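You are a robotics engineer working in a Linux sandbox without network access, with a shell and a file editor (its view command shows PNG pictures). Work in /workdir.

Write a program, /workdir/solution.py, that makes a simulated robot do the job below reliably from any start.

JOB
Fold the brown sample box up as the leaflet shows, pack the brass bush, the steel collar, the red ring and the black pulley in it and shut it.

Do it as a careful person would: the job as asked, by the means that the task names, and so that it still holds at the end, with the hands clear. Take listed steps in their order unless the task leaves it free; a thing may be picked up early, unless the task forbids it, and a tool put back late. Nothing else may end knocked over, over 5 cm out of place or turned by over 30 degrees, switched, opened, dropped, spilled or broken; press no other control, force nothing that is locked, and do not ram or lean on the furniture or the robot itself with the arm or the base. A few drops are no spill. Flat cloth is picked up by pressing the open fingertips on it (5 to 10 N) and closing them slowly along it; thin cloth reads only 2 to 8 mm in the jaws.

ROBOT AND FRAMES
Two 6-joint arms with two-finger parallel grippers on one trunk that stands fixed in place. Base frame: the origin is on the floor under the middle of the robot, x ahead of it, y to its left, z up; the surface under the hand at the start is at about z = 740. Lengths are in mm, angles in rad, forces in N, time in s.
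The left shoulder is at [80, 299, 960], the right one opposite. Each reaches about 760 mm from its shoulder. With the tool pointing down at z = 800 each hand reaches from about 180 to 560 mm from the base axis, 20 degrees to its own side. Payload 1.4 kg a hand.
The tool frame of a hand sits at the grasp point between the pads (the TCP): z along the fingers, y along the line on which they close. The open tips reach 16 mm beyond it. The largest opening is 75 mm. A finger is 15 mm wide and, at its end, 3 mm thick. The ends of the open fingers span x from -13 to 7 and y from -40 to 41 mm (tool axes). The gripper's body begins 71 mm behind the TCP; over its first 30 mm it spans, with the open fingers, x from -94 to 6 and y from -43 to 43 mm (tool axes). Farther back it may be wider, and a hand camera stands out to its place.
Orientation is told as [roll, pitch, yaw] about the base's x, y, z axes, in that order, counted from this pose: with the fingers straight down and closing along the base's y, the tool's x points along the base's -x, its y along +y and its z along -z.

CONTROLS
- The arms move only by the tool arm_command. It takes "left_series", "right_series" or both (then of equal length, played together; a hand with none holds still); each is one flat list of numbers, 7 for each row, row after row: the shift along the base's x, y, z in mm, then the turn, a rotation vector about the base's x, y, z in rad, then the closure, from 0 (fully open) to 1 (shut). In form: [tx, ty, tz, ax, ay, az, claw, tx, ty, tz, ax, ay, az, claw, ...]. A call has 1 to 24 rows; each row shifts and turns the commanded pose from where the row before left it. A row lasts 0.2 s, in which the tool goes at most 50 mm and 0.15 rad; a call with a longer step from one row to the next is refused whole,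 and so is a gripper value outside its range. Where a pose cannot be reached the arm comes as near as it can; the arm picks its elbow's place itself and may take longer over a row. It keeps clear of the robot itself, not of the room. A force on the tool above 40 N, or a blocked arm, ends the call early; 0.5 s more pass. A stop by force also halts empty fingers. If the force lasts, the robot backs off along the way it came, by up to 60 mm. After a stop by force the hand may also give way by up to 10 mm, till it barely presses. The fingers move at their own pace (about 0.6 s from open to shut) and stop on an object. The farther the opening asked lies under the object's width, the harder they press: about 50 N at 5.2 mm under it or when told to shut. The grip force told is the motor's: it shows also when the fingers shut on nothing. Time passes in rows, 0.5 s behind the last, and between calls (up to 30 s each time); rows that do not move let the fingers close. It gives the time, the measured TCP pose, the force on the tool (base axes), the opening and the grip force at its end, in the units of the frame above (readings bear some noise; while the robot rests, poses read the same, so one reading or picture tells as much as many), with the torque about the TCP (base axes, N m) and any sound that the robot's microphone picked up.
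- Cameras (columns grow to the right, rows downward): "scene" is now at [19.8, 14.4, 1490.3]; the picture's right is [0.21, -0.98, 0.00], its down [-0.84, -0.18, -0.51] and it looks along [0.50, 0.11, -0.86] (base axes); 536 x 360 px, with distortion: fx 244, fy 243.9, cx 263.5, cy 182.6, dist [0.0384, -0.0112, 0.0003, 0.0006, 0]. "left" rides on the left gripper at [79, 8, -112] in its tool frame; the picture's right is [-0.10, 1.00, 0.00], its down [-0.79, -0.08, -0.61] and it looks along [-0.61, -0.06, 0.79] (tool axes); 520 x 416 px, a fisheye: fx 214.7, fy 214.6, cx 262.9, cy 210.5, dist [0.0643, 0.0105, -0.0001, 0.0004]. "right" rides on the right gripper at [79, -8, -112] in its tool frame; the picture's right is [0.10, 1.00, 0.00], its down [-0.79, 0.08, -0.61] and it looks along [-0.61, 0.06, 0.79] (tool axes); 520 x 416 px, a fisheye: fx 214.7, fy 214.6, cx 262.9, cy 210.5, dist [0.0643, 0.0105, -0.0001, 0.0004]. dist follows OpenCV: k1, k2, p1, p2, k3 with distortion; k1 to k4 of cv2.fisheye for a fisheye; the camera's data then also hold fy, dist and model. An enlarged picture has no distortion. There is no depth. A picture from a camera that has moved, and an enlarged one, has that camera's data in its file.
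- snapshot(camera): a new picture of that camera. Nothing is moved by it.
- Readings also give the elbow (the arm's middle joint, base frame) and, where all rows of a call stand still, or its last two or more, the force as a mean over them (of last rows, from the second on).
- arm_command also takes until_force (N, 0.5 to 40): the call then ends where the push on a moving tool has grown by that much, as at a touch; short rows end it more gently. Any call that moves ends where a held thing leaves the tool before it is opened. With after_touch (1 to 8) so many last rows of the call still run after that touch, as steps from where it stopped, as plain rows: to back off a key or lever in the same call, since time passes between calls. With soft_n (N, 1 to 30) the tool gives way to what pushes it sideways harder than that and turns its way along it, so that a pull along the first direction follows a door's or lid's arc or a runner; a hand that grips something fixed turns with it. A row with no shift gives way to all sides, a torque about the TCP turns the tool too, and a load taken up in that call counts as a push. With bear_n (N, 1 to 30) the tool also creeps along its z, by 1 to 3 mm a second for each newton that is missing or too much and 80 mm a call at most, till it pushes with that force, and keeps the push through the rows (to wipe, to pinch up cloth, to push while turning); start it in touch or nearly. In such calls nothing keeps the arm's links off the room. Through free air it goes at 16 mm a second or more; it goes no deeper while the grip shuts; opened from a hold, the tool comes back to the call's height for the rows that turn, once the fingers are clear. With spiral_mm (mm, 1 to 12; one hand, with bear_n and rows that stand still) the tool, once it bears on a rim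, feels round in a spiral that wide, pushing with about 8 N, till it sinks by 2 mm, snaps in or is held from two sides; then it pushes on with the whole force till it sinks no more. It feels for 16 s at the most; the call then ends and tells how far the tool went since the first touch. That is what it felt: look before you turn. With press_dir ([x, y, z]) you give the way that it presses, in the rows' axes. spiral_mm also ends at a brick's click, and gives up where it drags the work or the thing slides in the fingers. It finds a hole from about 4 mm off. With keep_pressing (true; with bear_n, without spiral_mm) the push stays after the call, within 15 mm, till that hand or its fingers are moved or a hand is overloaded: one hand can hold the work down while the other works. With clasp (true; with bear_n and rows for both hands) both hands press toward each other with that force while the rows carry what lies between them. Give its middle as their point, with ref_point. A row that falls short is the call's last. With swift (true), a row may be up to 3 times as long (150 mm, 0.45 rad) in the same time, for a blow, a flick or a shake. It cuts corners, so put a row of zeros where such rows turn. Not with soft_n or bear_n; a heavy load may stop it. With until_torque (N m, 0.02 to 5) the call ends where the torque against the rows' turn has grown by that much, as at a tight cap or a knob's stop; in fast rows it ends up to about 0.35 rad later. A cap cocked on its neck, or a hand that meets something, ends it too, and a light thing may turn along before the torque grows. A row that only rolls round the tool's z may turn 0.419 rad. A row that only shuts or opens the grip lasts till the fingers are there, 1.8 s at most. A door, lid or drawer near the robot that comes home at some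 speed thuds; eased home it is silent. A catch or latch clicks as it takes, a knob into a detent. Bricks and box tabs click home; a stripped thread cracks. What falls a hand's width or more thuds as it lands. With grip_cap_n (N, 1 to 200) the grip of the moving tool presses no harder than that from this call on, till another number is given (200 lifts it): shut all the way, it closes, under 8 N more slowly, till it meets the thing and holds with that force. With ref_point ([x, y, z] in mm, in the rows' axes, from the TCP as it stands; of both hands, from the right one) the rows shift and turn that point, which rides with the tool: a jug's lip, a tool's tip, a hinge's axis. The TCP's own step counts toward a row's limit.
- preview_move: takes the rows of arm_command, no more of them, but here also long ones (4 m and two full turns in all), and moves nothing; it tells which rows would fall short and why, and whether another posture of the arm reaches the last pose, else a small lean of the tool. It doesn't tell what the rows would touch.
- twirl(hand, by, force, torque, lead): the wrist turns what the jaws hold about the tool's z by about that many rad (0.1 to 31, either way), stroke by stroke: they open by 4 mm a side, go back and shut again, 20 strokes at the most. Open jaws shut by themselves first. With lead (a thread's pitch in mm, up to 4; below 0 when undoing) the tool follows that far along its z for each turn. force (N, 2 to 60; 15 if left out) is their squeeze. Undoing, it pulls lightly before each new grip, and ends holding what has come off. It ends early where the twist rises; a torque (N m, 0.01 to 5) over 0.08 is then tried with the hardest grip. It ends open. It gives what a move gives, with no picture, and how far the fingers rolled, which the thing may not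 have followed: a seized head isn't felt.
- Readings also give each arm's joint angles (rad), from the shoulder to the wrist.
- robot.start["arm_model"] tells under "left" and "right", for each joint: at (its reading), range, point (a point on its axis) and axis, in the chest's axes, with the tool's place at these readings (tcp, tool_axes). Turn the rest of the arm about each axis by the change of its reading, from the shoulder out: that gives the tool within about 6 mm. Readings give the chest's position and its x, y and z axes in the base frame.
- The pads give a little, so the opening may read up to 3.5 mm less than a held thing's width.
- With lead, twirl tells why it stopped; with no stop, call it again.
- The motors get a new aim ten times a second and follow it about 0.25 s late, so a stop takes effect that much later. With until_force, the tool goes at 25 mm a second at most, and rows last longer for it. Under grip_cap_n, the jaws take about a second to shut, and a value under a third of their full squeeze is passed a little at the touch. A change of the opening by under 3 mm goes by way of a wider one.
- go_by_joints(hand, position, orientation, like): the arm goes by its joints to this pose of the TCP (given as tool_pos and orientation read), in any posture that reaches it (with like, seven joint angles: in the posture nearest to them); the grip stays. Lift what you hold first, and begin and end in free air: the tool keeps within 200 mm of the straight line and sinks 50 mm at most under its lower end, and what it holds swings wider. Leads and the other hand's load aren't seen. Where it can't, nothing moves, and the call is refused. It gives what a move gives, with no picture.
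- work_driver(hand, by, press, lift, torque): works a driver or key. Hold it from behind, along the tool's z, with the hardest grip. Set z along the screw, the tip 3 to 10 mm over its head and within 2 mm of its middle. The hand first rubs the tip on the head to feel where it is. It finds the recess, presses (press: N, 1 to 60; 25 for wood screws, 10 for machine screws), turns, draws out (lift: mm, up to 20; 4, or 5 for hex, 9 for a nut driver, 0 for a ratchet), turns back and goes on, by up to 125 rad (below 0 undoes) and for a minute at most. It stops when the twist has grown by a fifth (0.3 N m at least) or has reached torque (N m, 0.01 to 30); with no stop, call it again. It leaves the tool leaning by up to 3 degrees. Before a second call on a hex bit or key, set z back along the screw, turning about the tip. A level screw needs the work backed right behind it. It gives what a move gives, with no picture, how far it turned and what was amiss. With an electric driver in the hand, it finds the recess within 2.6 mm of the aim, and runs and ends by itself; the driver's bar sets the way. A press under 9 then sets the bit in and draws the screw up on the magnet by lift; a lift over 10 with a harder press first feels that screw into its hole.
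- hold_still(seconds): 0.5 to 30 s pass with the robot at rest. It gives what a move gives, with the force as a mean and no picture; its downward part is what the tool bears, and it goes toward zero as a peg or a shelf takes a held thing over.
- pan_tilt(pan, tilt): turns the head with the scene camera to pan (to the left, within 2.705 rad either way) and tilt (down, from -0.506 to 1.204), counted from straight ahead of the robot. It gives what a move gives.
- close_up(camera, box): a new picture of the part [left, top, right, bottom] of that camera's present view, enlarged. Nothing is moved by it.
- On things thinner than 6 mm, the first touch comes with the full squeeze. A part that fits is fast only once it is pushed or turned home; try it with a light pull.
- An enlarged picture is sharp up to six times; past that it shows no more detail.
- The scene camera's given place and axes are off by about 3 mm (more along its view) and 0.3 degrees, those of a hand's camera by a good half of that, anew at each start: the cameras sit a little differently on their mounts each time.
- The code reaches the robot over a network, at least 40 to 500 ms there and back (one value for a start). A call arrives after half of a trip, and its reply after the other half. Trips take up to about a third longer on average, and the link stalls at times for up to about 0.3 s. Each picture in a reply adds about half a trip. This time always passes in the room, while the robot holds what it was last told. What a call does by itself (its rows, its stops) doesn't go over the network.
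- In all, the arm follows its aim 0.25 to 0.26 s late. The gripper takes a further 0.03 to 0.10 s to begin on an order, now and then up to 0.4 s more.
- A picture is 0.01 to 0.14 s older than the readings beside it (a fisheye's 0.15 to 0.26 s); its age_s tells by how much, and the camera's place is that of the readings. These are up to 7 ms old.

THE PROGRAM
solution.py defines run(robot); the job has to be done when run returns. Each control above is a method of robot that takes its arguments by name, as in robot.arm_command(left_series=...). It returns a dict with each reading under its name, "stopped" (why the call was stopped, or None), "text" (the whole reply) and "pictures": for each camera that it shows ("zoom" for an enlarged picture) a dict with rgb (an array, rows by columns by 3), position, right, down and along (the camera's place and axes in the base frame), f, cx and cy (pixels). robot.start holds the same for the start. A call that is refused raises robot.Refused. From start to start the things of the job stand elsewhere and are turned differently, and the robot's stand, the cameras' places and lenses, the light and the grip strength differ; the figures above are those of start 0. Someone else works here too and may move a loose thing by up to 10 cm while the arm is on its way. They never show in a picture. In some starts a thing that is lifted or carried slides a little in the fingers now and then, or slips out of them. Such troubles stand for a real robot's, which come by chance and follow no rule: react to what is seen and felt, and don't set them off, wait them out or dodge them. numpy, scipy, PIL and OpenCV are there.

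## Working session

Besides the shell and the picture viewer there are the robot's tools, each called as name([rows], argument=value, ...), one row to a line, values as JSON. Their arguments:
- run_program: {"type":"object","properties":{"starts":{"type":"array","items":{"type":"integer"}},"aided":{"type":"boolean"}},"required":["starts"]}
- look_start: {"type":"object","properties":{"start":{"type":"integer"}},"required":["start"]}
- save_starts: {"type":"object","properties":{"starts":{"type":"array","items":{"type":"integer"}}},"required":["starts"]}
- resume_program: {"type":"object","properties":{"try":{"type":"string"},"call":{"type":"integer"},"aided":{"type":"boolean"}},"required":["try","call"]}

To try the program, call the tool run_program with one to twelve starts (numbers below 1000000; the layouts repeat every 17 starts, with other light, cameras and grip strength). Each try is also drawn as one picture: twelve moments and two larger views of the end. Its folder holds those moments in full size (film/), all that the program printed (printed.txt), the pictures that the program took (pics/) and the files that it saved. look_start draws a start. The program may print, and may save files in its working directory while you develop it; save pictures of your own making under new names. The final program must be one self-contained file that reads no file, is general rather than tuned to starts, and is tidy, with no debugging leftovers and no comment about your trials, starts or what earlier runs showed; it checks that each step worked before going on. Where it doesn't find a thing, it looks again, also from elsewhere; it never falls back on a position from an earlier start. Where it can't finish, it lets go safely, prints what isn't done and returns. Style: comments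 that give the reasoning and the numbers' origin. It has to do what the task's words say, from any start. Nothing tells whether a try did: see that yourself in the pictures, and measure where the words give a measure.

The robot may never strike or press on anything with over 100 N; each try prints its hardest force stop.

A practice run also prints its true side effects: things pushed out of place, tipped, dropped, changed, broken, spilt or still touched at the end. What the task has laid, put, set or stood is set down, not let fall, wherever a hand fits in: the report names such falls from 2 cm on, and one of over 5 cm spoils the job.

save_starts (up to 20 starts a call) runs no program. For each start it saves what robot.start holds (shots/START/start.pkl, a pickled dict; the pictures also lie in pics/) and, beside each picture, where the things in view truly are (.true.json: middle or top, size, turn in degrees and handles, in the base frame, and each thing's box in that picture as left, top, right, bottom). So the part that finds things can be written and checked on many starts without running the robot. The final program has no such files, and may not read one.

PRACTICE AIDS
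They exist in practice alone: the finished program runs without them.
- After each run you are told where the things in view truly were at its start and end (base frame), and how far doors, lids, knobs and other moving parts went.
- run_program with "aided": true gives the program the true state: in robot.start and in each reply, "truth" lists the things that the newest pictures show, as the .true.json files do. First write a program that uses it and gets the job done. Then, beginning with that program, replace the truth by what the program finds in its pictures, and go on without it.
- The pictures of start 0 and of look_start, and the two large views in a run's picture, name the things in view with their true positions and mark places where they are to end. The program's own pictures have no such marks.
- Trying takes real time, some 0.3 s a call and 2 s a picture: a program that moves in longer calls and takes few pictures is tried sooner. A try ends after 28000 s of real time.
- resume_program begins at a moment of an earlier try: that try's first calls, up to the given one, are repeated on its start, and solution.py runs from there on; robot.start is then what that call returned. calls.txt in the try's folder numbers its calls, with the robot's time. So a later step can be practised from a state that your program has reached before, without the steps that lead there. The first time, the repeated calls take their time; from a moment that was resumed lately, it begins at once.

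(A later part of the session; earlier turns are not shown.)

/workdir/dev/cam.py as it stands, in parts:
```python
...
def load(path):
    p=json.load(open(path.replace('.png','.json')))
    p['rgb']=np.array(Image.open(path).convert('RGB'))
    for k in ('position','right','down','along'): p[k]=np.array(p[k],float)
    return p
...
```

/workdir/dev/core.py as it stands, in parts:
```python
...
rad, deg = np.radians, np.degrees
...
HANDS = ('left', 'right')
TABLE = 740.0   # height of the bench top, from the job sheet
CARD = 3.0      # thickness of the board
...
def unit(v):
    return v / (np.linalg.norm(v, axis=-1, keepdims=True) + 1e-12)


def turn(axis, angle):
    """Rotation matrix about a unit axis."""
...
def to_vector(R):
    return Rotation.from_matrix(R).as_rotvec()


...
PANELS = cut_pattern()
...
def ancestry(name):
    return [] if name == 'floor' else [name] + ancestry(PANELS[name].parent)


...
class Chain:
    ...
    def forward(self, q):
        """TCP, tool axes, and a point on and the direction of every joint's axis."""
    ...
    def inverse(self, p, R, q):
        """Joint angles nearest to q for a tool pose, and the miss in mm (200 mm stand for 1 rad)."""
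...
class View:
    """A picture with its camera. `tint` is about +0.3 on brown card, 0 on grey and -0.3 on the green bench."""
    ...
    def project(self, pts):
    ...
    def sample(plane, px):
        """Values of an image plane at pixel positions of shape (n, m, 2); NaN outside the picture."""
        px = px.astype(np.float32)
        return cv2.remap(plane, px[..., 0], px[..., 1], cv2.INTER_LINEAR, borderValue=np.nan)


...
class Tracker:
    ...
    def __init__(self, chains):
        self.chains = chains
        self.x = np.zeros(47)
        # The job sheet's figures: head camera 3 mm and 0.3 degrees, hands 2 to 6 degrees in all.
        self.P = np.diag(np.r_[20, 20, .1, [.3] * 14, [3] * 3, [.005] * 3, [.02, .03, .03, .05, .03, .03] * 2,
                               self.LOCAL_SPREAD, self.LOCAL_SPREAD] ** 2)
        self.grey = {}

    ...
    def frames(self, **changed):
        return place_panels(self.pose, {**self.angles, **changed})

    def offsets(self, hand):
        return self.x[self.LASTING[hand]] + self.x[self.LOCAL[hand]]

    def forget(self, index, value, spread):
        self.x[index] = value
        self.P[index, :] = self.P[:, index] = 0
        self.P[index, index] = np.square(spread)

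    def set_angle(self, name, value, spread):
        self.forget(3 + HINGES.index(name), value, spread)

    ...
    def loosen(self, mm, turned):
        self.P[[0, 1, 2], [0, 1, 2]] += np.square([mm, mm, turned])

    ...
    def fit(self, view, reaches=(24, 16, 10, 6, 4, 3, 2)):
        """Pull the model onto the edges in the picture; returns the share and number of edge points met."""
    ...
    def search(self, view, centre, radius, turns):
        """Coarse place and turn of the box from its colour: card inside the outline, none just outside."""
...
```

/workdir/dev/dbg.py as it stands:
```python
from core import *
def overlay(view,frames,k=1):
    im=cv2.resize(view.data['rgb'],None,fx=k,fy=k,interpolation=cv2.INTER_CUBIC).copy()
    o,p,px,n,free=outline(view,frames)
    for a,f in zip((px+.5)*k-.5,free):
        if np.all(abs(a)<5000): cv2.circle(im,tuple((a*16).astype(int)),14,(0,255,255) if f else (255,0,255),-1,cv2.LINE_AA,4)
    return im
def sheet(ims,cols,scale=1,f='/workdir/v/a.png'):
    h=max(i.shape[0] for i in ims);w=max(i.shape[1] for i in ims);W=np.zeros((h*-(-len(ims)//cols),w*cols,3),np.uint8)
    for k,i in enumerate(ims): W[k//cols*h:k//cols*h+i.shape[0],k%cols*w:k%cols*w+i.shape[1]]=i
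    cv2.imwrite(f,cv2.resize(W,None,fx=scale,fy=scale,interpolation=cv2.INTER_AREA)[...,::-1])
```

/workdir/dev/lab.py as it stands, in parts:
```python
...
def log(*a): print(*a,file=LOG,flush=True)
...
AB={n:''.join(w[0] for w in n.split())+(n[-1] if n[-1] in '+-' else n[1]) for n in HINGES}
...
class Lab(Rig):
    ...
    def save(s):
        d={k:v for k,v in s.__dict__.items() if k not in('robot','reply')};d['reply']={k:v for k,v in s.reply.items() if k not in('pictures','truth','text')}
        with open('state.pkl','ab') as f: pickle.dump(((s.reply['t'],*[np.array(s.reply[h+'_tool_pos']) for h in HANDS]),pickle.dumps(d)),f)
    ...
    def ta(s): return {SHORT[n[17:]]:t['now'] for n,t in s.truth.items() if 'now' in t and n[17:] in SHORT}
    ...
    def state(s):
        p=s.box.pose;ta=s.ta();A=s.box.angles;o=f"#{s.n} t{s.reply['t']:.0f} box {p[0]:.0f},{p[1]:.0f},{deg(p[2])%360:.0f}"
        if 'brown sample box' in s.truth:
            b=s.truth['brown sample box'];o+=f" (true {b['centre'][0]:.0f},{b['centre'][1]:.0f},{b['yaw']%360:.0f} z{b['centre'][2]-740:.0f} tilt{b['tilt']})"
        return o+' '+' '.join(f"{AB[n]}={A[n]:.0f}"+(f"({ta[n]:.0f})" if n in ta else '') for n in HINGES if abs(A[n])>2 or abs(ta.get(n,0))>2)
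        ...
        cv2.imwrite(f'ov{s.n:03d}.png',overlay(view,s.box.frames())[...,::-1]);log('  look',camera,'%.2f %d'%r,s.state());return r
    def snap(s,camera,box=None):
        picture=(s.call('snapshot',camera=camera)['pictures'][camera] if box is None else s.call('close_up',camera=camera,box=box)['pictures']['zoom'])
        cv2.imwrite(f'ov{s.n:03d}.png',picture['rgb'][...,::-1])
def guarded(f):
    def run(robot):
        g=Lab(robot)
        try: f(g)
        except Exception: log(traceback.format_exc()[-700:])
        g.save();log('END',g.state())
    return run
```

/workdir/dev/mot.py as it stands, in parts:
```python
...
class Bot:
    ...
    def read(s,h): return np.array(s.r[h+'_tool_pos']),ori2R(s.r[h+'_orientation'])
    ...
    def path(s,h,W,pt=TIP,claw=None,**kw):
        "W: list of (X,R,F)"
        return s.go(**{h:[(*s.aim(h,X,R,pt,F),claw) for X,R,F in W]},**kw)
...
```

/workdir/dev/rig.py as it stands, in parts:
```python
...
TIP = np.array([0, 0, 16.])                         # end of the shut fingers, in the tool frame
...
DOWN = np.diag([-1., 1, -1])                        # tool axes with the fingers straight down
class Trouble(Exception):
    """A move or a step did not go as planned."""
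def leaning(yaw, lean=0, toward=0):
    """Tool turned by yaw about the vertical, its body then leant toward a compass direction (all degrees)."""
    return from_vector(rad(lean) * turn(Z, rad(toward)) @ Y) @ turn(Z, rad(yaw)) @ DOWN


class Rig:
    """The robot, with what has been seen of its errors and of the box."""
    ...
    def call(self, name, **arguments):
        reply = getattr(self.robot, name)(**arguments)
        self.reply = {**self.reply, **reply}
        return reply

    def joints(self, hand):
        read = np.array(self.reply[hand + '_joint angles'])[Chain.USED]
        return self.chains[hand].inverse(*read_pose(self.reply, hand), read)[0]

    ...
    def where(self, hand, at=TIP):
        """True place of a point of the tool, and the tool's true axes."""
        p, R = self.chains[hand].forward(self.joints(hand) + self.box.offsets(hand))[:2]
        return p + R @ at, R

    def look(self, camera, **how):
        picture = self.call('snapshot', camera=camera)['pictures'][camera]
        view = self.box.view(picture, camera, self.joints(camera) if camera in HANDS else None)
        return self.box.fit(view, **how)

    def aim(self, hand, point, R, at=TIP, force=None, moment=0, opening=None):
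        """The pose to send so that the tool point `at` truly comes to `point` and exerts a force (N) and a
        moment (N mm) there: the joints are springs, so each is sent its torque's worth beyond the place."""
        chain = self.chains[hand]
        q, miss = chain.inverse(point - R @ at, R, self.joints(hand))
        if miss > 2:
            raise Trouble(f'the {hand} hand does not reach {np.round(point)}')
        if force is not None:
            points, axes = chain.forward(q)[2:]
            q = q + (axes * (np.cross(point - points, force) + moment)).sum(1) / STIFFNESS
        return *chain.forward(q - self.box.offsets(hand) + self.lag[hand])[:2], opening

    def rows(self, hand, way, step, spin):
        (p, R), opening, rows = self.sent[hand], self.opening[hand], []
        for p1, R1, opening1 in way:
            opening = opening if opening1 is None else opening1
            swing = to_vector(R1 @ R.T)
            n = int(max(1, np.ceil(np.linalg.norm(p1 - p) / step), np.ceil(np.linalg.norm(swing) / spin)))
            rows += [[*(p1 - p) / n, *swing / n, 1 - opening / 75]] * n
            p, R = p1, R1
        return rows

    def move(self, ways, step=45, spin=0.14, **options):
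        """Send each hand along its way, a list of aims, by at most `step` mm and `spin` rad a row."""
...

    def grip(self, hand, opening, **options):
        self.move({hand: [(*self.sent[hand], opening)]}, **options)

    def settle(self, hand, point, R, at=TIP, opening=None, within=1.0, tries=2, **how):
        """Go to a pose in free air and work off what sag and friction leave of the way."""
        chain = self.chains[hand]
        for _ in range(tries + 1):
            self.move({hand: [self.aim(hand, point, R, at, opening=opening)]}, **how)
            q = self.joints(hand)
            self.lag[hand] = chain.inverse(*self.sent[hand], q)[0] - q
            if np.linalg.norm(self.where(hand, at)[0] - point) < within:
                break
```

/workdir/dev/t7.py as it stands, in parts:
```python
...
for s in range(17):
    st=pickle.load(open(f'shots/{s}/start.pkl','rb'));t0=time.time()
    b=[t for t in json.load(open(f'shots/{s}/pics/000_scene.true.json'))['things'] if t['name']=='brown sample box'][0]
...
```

```bash
cd /workdir
cat > dev/t9.py <<'EOF'
import sys,pickle;sys.path.insert(0,'dev')
from dbg import *
ims=[]
for s in range(17):
    st=pickle.load(open(f'shots/{s}/start.pkl','rb'));v=View(st['pictures']['scene'])
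    g=np.mgrid[800:100:-3,620:-620:-3,740:741].transpose(1,2,3,0)[:,:,0]
    im=np.nan_to_num(v.sample(v.rgb,v.project(g.astype(float)))).astype(np.uint8).copy()
    for x in (200,300): cv2.line(im,(0,(800-x)//3),(12,(800-x)//3),(255,255,0))
    cv2.putText(im,str(s),(4,14),0,.5,(255,255,0));ims.append(im)
sheet(ims,4,1)
EOF
python3 dev/t9.py
```

```text
(no output)
```

View /workdir/v/a.png

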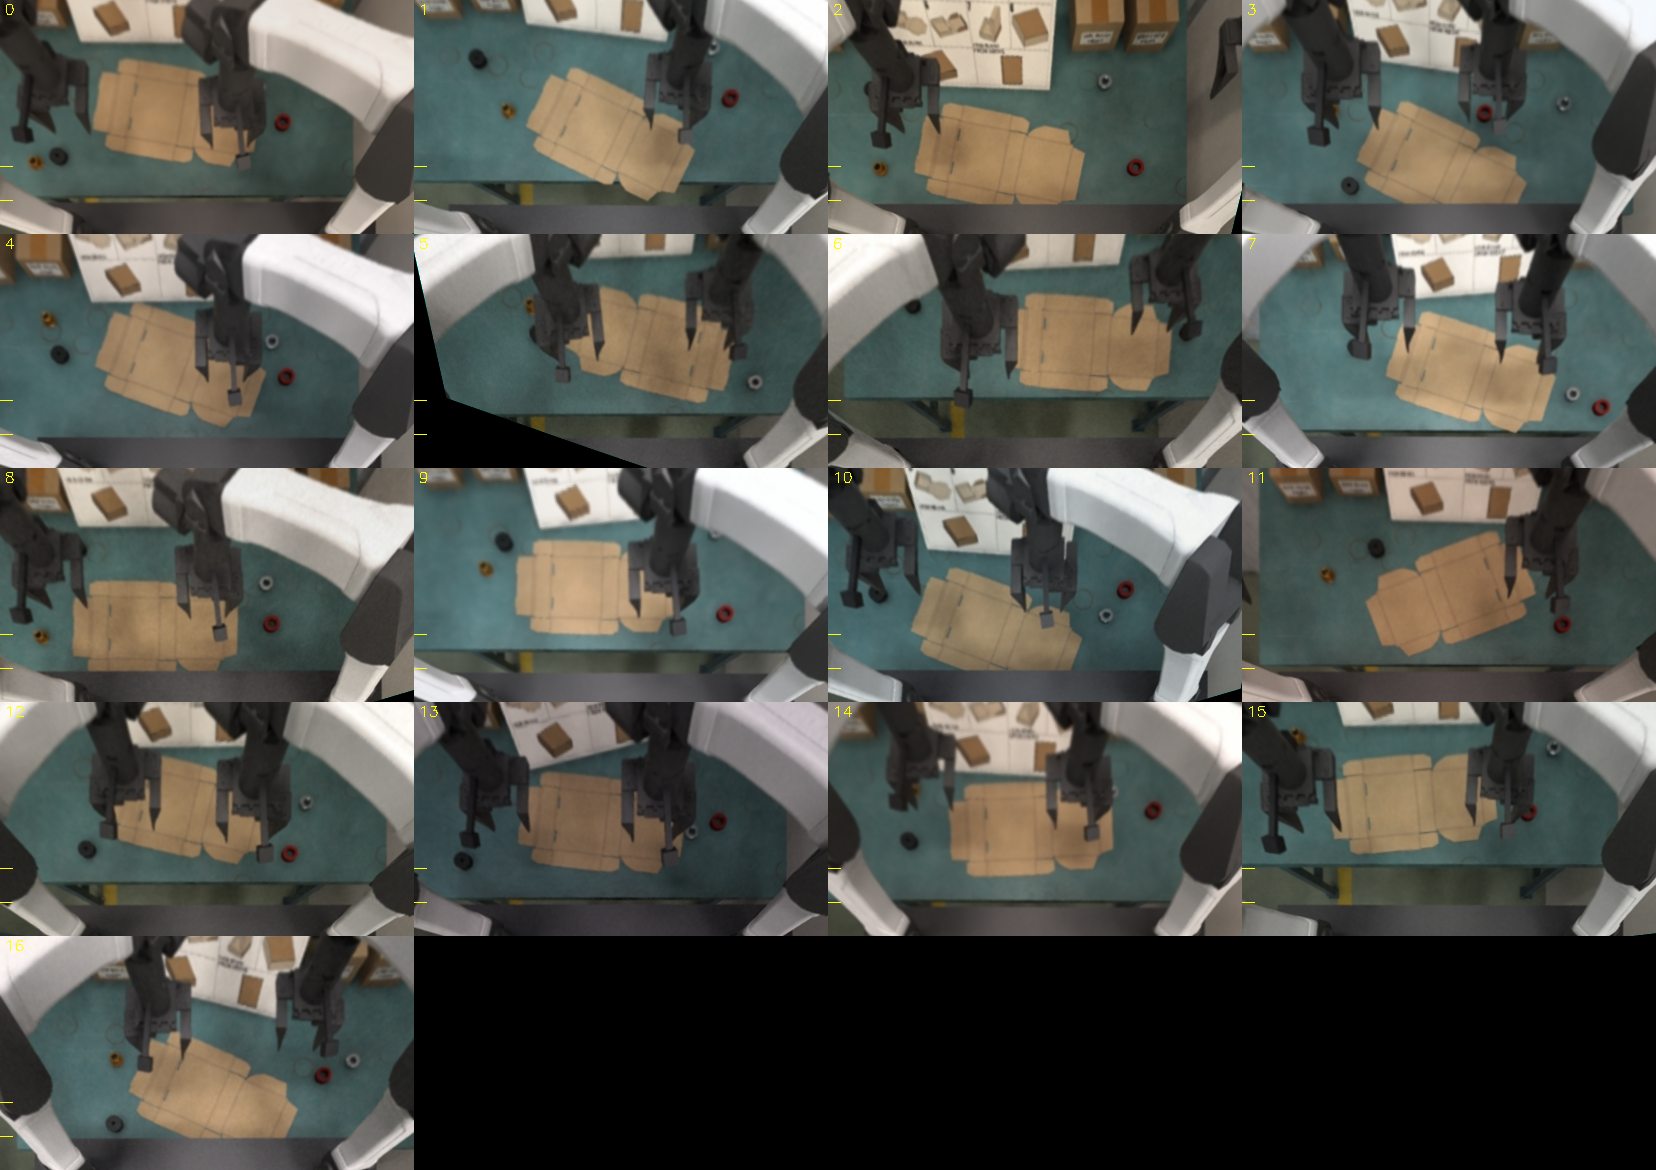

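```bash
cd /workdir; python3 - <<'EOF'
s=open('dev/rig.py').read()
s=s.replace('''    def aim(self, hand, point, R, at=TIP, force=None, moment=0, opening=None):''','''    def solve(self, hand, point, R, at=TIP):
        """True joint angles that put the tool point `at` on `point`; None where there are none."""
        now = self.joints(hand)
        for seed in (now, np.r_[now[:5], 0]):
            q, miss = self.chains[hand].inverse(point - R @ at, R, seed)
            if miss < 1:
                return q

    def reaches(self, hand, poses, spare=0.06):
        """Whether all (point, R) are within reach with `spare` rad left in each joint for sag and pushing."""
        low, high = self.chains[hand].range.T + self.box.offsets(hand)
        solutions = (self.solve(hand, *pose) for pose in poses)
        return all(q is not None and (q > low + spare).all() and (q < high - spare).all() for q in solutions)

    def aim(self, hand, point, R, at=TIP, force=None, moment=0, opening=None):''')
s=s.replace('''        chain = self.chains[hand]
        q, miss = chain.inverse(point - R @ at, R, self.joints(hand))
        if miss > 2:
''','''        chain, q = self.chains[hand], self.solve(hand, point, R, at)
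        if q is None:
''')
s=s[:s.index('    def settle')]+'''    def route(self, hand, point, R, at=TIP, opening=None, clear=70):
        """Aims that take the hand up till its tips are `clear` mm over the bench, across and down to a pose.
        The way across is straight in the joints, so that no joint meets its end on it."""
        chain = self.chains[hand]

        def raised(p, R):
            return p + Z * max(0, TABLE + clear - (p + R @ TIP)[2]), R

        goal = self.aim(hand, point, R, at, opening=opening)
        first = chain.inverse(*raised(*self.sent[hand]), self.joints(hand))[0]
        last = chain.inverse(*raised(*goal[:2]), self.solve(hand, point, R, at))[0]
        count = int(abs(last - first).max() / 0.4) + 2
        way = [(*raised(*chain.forward(q)[:2]), None) for q in np.linspace(first, last, count)]
        return way[:-1] + [(*way[-1][:2], opening), goal]

    def learn_lag(self, hand):
        """In free air the gap between the aim and the reading is sag and friction; later aims allow for it."""
        q = self.joints(hand)
        self.lag[hand] = self.chains[hand].inverse(*self.sent[hand], q)[0] - q

    def travel(self, hand, point, R, at=TIP, opening=None, clear=70):
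        self.move({hand: self.route(hand, point, R, at, opening, clear)}, grip_cap_n=200)
        self.learn_lag(hand)

    def settle(self, hand, point, R, at=TIP, within=1.5, tries=2):
        """Go the last bit to a pose in free air and work off what sag and friction leave of the way."""
        for _ in range(tries):
            self.move({hand: [self.aim(hand, point, R, at)]}, step=15)
            self.learn_lag(hand)
            if np.linalg.norm(self.where(hand, at)[0] - point) < within:
                break
'''
s=s.replace('''        (p, R), opening, rows = self.sent[hand], self.opening[hand], []
        for p1, R1, opening1 in way:
            opening = opening if opening1 is None else opening1
            swing = to_vector(R1 @ R.T)
            n = int(max(1, np.ceil(np.linalg.norm(p1 - p) / step), np.ceil(np.linalg.norm(swing) / spin)))
            rows += [[*(p1 - p) / n, *swing / n, 1 - opening / 75]] * n
            p, R = p1, R1
''','''        (p, R), opening, rows = self.sent[hand], self.opening[hand], []
        for p1, R1, opening1 in way:
            opening1 = opening if opening1 is None else opening1
            swing = to_vector(R1 @ R.T)
            n = int(max(1, np.ceil(np.linalg.norm(p1 - p) / step), np.ceil(np.linalg.norm(swing) / spin)))
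            rows += [[*(p1 - p) / n, *swing / n, 1 - w / 75] for w in np.linspace(opening, opening1, n + 1)[1:]]
            p, R, opening = p1, R1, opening1
''')
s=s.replace('''    def grip(self, hand, opening, **options):''','''    def wait(self, seconds):
        self.call('hold_still', seconds=seconds)

    def grip(self, hand, opening, **options):''')
open('dev/rig.py','w').write(s)
EOF
cat > dev/steps.py <<'EOF'
from rig import *

# ---------------------------------------------------------------- folding

KEPT, MOST = 0.56, 77.0   # a crease keeps this share of a fold held for some seconds, and at most this angle
CREASE_MOMENT = 250.0     # N mm that a long crease resists with


def polar(r, degrees):
    return r * np.array([np.cos(rad(degrees)), np.sin(rad(degrees))])


class Crease:
    """The upright plane across a crease whose parent lies on the bench, and a gripper that closes within it.

    Points are (outward, up) from the crease. The gripper's tilt is in degrees, body inward positive. The hand
    camera is on the side `camera` along the crease, and the body may be pitched that way to gain reach.
    """

    def __init__(self, rig, name, camera, along=0, pitch=0):
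        panel, (R, t) = PANELS[name], rig.box.frames()['floor']
        self.out, self.axis, self.width = R @ panel.out, R @ panel.axis, panel.width
        x = self.axis * np.sign(self.axis @ camera)
        self.origin = R @ panel.at + t + along * x
        self.upright = turn(np.cross(Z, x), rad(pitch)) @ np.c_[x, np.cross(-Z, x), -Z]
        self.outer = np.sign(self.upright[:, 1] @ self.out)
        self.corner = 6 * min(1, pitch / 5)

    def point(self, outward, up):
        return self.origin + outward * self.out + up * Z

    def tool(self, tilt):
        return turn(self.axis, rad(tilt)) @ self.upright

    def tip(self, outward):
        """The lowest corner of a fingertip that is so far outward of the gripper's middle."""
        return np.array([self.corner, self.outer * outward, 16])


class Folder:
    def __init__(self, rig):
        self.rig, self.box = rig, rig.box

    def find_box(self):
        rig, box = self.rig, self.box
        view = box.view(rig.reply['pictures']['scene'], 'scene')
        box.search(view, (410, 0), 240, rad(np.arange(0, 360, 8)))
        box.fit(view, (6, 4, 3, 2))
        for hand in HANDS:
            box.fit(box.view(rig.reply['pictures'][hand], hand, rig.joints(hand)))
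        lid_right = np.cos(box.pose[2]) < 0
        self.lead, self.rear = HANDS if lid_right else HANDS[::-1]
        self.far, self.near = '-+' if lid_right else '+-'
        grid = np.mgrid[150:420:2, -400:401:20, :1].transpose(1, 2, 3, 0)[:, :, 0] + TABLE * Z
        tint = np.nan_to_num(view.sample(view.tint, view.project(grid)))
        self.edge = grid[np.argmax((tint < -0.17).mean(1) > 0.25), 0, 0]
        self.station = np.array([max(self.edge + 105, 345), 110 if lid_right else -110, np.pi if lid_right else 0])

    @staticmethod
    def own(hand):
        return Y if hand == 'left' else -Y

    def on_box(self, u, v, z, pose=None):
        pose = self.box.pose if pose is None else pose
        return np.array([*pose[:2], TABLE]) + turn(Z, pose[2]) @ [u, v, z]

    def park(self, *hands):
        self.rig.move({h: self.rig.route(h, 290 * X + 320 * self.own(h) + 900 * Z, DOWN, clear=130) for h in hands})

    def drag(self):
        rig, box = self.rig, self.box
        toward = np.cos(box.pose[2])
        u = np.clip((390 - box.pose[0]) / toward, -55, 55)
        spots = {self.lead: (u, -140), self.rear: (u, 230)}
        tools = {h: leaning(0, 25, 90 * self.own(h)[1]) for h in HANDS}

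        def aims(z, pose=None, force=None):
            return {h: rig.aim(h, self.on_box(*spots[h], z, pose), tools[h], force=force and force(h)) for h in HANDS}

        rig.move({h: rig.route(h, self.on_box(*spots[h], 30), tools[h], opening=0) for h in HANDS})
        for h in HANDS:
            rig.learn_lag(h)
        rig.look(self.lead)
        rig.look(self.rear)
        rig.move({h: [a] for h, a in aims(12).items()}, step=12)
        rig.move({h: [a] for h, a in aims(3, force=lambda h: -6 * Z).items()}, step=4)
        for _ in range(3):
            start = box.pose.copy()
            gap = self.station - start
            gap[2] = (gap[2] + np.pi) % (2 * np.pi) - np.pi
            if np.hypot(*gap[:2]) < 8 and abs(gap[2]) < 0.035:
                break
            before = sum(rig.where(h)[0] for h in HANDS), rig.where('left')[0] - rig.where('right')[0]
            way = [aims(3, start + gap * k, lambda h: 4.5 * unit(self.on_box(*spots[h], 0, self.station)
                                                                 - self.on_box(*spots[h], 0)) - 6 * Z)
                   for k in np.linspace(0, 1, 5)]
            rig.move({h: [a[h] for a in way] for h in HANDS}, step=15)
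            line = rig.where('left')[0] - rig.where('right')[0]
            spin = np.arctan2(np.cross(before[1], line)[2], before[1] @ line)
            middle = sum(rig.where(h)[0] for h in HANDS) / 2
            centre = middle + turn(Z, spin) @ (self.on_box(0, 0, 0) - before[0] / 2)
            box.forget(np.arange(3), [*centre[:2], start[2] + spin], [6, 6, 0.03])
            rig.look(self.lead)
        rig.move({h: [aims(3, force=lambda h: -3 * Z)[h], aims(50)[h]] for h in HANDS}, step=15)

    def across(self, hand, name, poses, along=0):
        """The way of standing over a crease that reaches all (outward, up, tilt) with the least pitch."""
        lengthwise = name[-1] in '+-'
        for pitch in (0, 10, 20, 30, 38):
            how = dict(camera=self.own(hand) if lengthwise else -X, along=along, pitch=pitch)
            c = Crease(self.rig, name, **how)
            if self.rig.reaches(hand, [(c.point(r, z), c.tool(tilt)) for r, z, tilt in poses]):
                return how
        raise Trouble(f'the {hand} hand does not reach the {name}')

    def bend(self, name):
        angles = self.box.angles
        return angles[name] + (angles['top'] if name == 'inner' else 0)

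    def expect(self, name, angle, spread=10):
        for n in (('top', 'inner') if name == 'inner' else (name,)):
            self.box.set_angle(n, angle / (1 + (name == 'inner')), spread)

    def roll(self, hand, name, tilt, along=0):
        """Lift a panel that lies too flat to be gripped: one fingertip holds the parent down, the other pad
        squeezes the panel's edge, and the hand rocks over the first tip."""
        rig, rest = self.rig, max(0, self.bend(name))
        flat, width = rest < 4, 47 if name == 'inner' else PANELS[name].width
        inside = 66 - width if flat else 4 + 8 * (name == 'inner')
        press = (23 if flat else 12) * -Z
        span = inside + polar(width, rest)[0]
        opening = min(75, span + 9)
        how = self.across(hand, name, [(30, 25, -3), (5, 15, tilt)], along)
        c = Crease(rig, name, **how)
        rig.travel(hand, c.point(-inside, 22 + polar(width, rest)[1]), c.tool(-3), c.tip(-opening / 2), opening)
        rig.look(hand)
        c = Crease(rig, name, **how)

        def on_tip(a, w, force=None, moment=0, up=1.5, opening=None):
            return rig.aim(hand, c.point(-inside, up), c.tool(a), c.tip(-w / 2), force, moment * c.axis, opening)

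        rig.settle(hand, c.point(-inside, 10), c.tool(-3), c.tip(-opening / 2))
        rig.move({hand: [on_tip(-3, opening, -4 * Z)]}, step=3)
        rig.move({hand: [on_tip(-3, span, 0.8 * press, -150)]}, step=10)
        rig.grip(hand, 0, grip_cap_n=8)
        rig.report(hand, name, 'shut')
        try:
            w = rig.width(hand)
            way = [on_tip(a, w, press, CREASE_MOMENT * min(1, (a + 3) / 12)) for a in np.linspace(0, tilt, 5)]
            rig.move({hand: way}, step=10, spin=0.04 if flat else 0.07, grip_cap_n=15)
            rig.report(hand, name, 'tilted')
            rig.wait(1.5)
            rig.report(hand, name, 'held')
        except Trouble:
            tilt = 0
        w = min(75, rig.width(hand) + 14)
        rig.move({hand: [on_tip(tilt, w - 14, -5 * Z, CREASE_MOMENT / 2)]}, step=20)
        rig.grip(hand, w, grip_cap_n=200)
        rig.move({hand: [on_tip(0.6 * tilt, w, up=12), on_tip(0, w, up=55)]}, step=20)
        self.expect(name, max(rest, KEPT * (rest + 1.25 * tilt) - 3))
        self.box.loosen(5, 0.03)
        rig.look(hand)

    def take_hold(self, hand, name, how, tilt):
        """Straddle a raised panel and shut on it, which brings it into line with the fingers.
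        Returns how far from the crease the fingertips hold it."""
        rig, width = self.rig, 47 if name == 'inner' else PANELS[name].width

        def plan():
            deep, out = polar(width, 90 + tilt - self.bend(name))
            r = max(width - 28, (2 + (out + 6) * np.sin(rad(-tilt))) / np.cos(rad(tilt)))
            inner = min(0, r * out / deep - 10)
            return r, inner, out + 7

        def aim(r, out, force=None, opening=None):
            c = Crease(rig, name, **how)
            point = c.point(*(polar(r, 90 + tilt) + polar(out, tilt)))
            return point, c.tool(tilt), c.tip(0)

        r, inner, outer = plan()
        opening = outer - inner + 4
        rig.travel(hand, *aim(width + 12, outer - opening / 2), opening)
        rig.look(hand)
        r, inner, outer = plan()
        rig.settle(hand, *aim(width + 2, outer - opening / 2), tries=1)
        rig.move({hand: [rig.aim(hand, *aim(r, outer - opening / 2))]}, step=8)
        rig.move({hand: [rig.aim(hand, *aim(r, 0), -2 * Z, opening=0)]}, step=4)
        rig.grip(hand, 0)
        rig.report(hand, name, 'pinched')
        if rig.width(hand) < 1:
            raise Trouble(f'the {name} is not between the fingers')
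        return r

    def overfold(self, hand, name, along=0):
        rig, top = self.rig, 137
        tilt = np.clip(self.bend(name) + 36 - 90, -45, 0)
        how = self.across(hand, name, [(25, 45, tilt), (-15, 15, top - 90)], along)
        r = self.take_hold(hand, name, how, tilt)
        c = Crease(rig, name, **how)

        def at(angle, load, r=r, opening=None):
            return rig.aim(hand, c.point(*polar(r, angle)), c.tool(angle - 90), c.tip(0), -5 * load * Z,
                           CREASE_MOMENT * load * c.axis, opening)

        rig.move({hand: [at(a, 1) for a in np.linspace(90 + tilt, top, 5)]}, step=12, spin=0.09)
        rig.report(hand, name, 'over')
        rig.wait(3)
        rig.move({hand: [at(110, 0.6), at(90, 0.3)]}, step=15)
        rig.grip(hand, 40)
        rig.move({hand: [at(90, 0, 70)]}, step=20)
        self.expect(name, MOST)
        self.box.loosen(5, 0.03)
        rig.look(hand)

    def stand_up(self, hand, name, along=0):
        for _ in range(7):
            rest = self.bend(name)
            if rest > 72:
                return
            if rest > 30:
                self.overfold(hand, name, along)
            else:
                self.roll(hand, name, 16 if rest < 4 else 50, along)
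        raise Trouble(f'the {name} does not stay up')

    def hold_down(self, hand, v, force=16):
        rig = self.rig
        R = turn(Z, self.box.pose[2] - self.station[2]) @ DOWN
        rig.travel(hand, self.on_box(0, v, 30) - 15 * X, R, opening=75)
        rig.look(hand)
        spot = self.on_box(0, v, 3) - 15 * X
        rig.move({hand: [rig.aim(hand, spot + 9 * Z, R)]}, step=12)
        rig.move({hand: [rig.aim(hand, spot, R, force=-4 * Z)]}, step=4)
        rig.move({hand: [rig.aim(hand, spot, R, force=-force * Z)]}, step=12)

    def let_go(self, hand):
        point, R = self.rig.where(hand)
        self.rig.move({hand: [self.rig.aim(hand, point, R, force=-3 * Z), self.rig.aim(hand, point + 40 * Z, R)]},
                      step=20)

    def push_ear(self, hand, name, top=150):
        """Sweep an ear round its crease with the shut fingertips, 20 mm below its upper edge."""
        rig, ear, side = self.rig, PANELS[name], PANELS[name].parent
        own = self.own(hand)
        spot = np.array([np.sign(ear.at[0]) * 137.5, ear.at[1] + 36 * ear.out[1], 0])

        def beside(angle, gap=0, up=0):
            R, t = self.box.frames(**{name: angle})[name]
            inward = unit(R[:, 2] * [1, 1, 0])
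            # Cut at that depth, the pitched fingers measure 28 mm along the box and 12 mm across it.
            half = 14 * abs(inward[1]) + 6 * abs(inward[0])
            point = R @ spot + t - inward * (half + CARD / 2 + gap)
            return np.array([*point[:2], TABLE + 47 + up]), inward

        start, at = self.box.angles[name], np.array([-8, 0, 0.])
        for pitch in (22, 30, 38):
            R = leaning(-90 * own[1], pitch, 90 * own[1])
            if rig.reaches(hand, [(beside(a, 14)[0], R, at) for a in (start, 60)]):
                break
        rig.travel(hand, beside(start, 14, 40)[0], R, at, 0, clear=80)
        rig.look(hand)

        def push(angle, force, **where):
            point, inward = beside(angle, **where)
            return rig.aim(hand, point, R, at, force * inward)

        rig.move({hand: [push(start, 0, gap=14)]}, step=12)
        rig.move({hand: [push(a, 2.5) for a in np.linspace(start, top, 9)]}, step=9)
        rig.report(hand, name, 'pushed')
        rig.wait(3)
        rig.report(hand, name, 'held')
        rig.move({hand: [push(120, 1), push(95, 0.5), push(72, 0, up=5), push(72, 0, up=50)]}, step=15)
        self.box.set_angle(name, min(MOST, KEPT * top), 12)
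        self.box.set_angle(side, self.box.angles[side], 4)
        self.box.loosen(4, 0.03)
        rig.look(hand)
EOF
python3 - <<'EOF'
s=open('/workdir/dev/lab.py').read()
s=s.replace("    def snap(s","""    def report(s,h,name,tag):
        r=s.reply;ta=s.ta();log('   ',s.n,tag,name,'w%.1f g%.0f'%(s.width(h),r[h+'_grip_force']),'F',np.array(r[h+'_force']),'M',np.array(r[h+'_moment'])*10,' '.join(f'{AB[n]}={a:.1f}' for n,a in ta.items() if abs(a)>2 and (n==name or n in ancestry(name) or name in ancestry(n))))
    def snap(s""")
s=s[:s.index('def guarded')]+'''def guarded(f):
    def run(robot):
        from steps import Folder
        g=Lab(robot);job=Folder(g)
        if g.resumed: job.__dict__.update(g.job);job.rig=g;job.box=g.box
        g.jobref=job
        try: f(g,job)
        except Exception: log(''.join(l+'\\n' for l in traceback.format_exc().split('\\n')[-14:] if '^^' not in l and '~~' not in l))
        g.save();log('END',g.state())
    return run
'''
s=s.replace("d={k:v for k,v in s.__dict__.items() if k not in('robot','reply')};","s.job={k:v for k,v in s.jobref.__dict__.items() if k not in('rig','box')};d={k:v for k,v in s.__dict__.items() if k not in('robot','reply','jobref')};")
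open('/workdir/dev/lab.py','w').write(s)
s=open('/workdir/dev/core.py').read()
s=s.replace("[20, 20, .1, [.3] * 14,","[20, 20, .1, [.3] * 14,")
open('/workdir/dev/core.py','w').write(s)
EOF
cat > solution.py <<'EOF'
import sys
sys.path.insert(0,'/workdir/dev')
from lab import *
@guarded
def run(g,j):
    j.find_box();log('edge',j.edge,g.state())
    j.drag();j.park(j.rear);log('== dragged',g.state())
    for k in (j.far,j.near): j.stand_up(j.lead,'side'+k,25);log('== side',g.state())
    j.hold_down(j.rear,110)
    for k in (j.far,j.near): j.push_ear(j.lead,'front ear'+k)
    log('== front ears',g.state())
    j.let_go(j.rear);j.hold_down(j.rear,250)
    for k in (j.far,j.near): j.push_ear(j.lead,'back ear'+k)
    log('== back ears',g.state())
EOF
cat > dev/t10.py <<'EOF'
import sys,pickle;sys.path.insert(0,'dev')
from steps import *
class Rb: pass
for s in range(17):
    r=Rb();r.start=pickle.load(open(f'shots/{s}/start.pkl','rb'));g=Rig(r);j=Folder(g);j.find_box();j.box.x[:3]=j.station;j.box.x[23:]=0;o=[]
    for h,n,al in ((j.lead,'side'+j.far,25),(j.lead,'side'+j.near,25),(j.rear,'wing'+j.far,0),(j.rear,'wing'+j.near,0),(j.rear,'flap',30),(j.lead,'inner',0)):
        for poses in ([(30,25,-3),(5,15,16)],[(30,25,-3),(5,15,50)],[(25,45,-18),(-15,15,47)]):
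            try: o.append(j.across(h,n,poses,al)['pitch'])
            except Trouble: o.append('X')
        o.append('|')
    print(s,j.edge,j.station[:2],*o)
EOF
python3 dev/t10.py
```

```text
0 216.0 [345. 110.] 0 0 10 | 0 0 0 | 0 0 10 | 0 0 10 | 0 0 0 | 0 0 0 |
1 252.0 [357. 110.] 0 0 20 | 0 0 0 | 0 0 20 | 0 10 10 | 0 0 0 | 0 0 0 |
2 190.0 [345. 110.] 0 0 10 | 0 0 0 | 0 0 10 | 0 0 10 | 0 0 0 | 0 0 0 |
3 192.0 [345. 110.] 0 0 10 | 0 0 0 | 0 0 10 | 0 0 10 | 0 0 0 | 0 0 0 |
4 192.0 [345. 110.] 0 0 10 | 0 0 0 | 0 0 10 | 0 10 10 | 0 0 0 | 0 0 0 |
5 252.0 [ 357. -110.] 0 0 20 | 0 0 0 | 0 0 20 | 0 10 10 | 0 0 0 | 0 0 0 |
6 302.0 [407. 110.] 0 0 X | 0 30 30 | 10 10 X | 0 30 30 | 0 10 10 | 0 0 0 |
7 210.0 [345. 110.] 0 0 10 | 0 0 0 | 0 0 10 | 0 0 10 | 0 0 0 | 0 0 0 |
8 196.0 [345. 110.] 0 0 10 | 0 0 0 | 0 0 10 | 0 0 10 | 0 0 0 | 0 0 0 |
9 252.0 [357. 110.] 0 0 20 | 0 0 0 | 0 0 20 | 0 10 10 | 0 0 0 | 0 0 0 |
10 198.0 [345. 110.] 0 0 10 | 0 0 0 | 0 0 10 | 0 0 10 | 0 0 0 | 0 0 0 |
11 212.0 [ 345 -110] 0 0 10 | 0 0 0 | 0 0 10 | 0 0 10 | 0 0 0 | 0 0 0 |
12 258.0 [363. 110.] 0 0 20 | 0 10 10 | 0 0 20 | 0 10 10 | 0 0 0 | 0 0 0 |
13 214.0 [345. 110.] 0 0 10 | 0 0 0 | 0 0 10 | 0 0 10 | 0 0 0 | 0 0 0 |
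14 206.0 [345. 110.] 0 0 10 | 0 0 0 | 0 0 10 | 0 0 10 | 0 0 0 | 0 0 0 |
15 304.0 [409. 110.] 0 0 X | 0 30 30 | 10 10 X | 0 30 30 | 0 10 10 | 0 0 0 |
16 200.0 [345. 110.] 0 0 10 | 0 0 0 | 0 0 10 | 0 0 10 | 0 0 0 | 0 0 0 |
```

```bash
cd /workdir; sed -i 's/max(self.edge + 105, 345), 110/max(self.edge + 105, 345.), 110/' dev/steps.py
```

```text
(no output)
```

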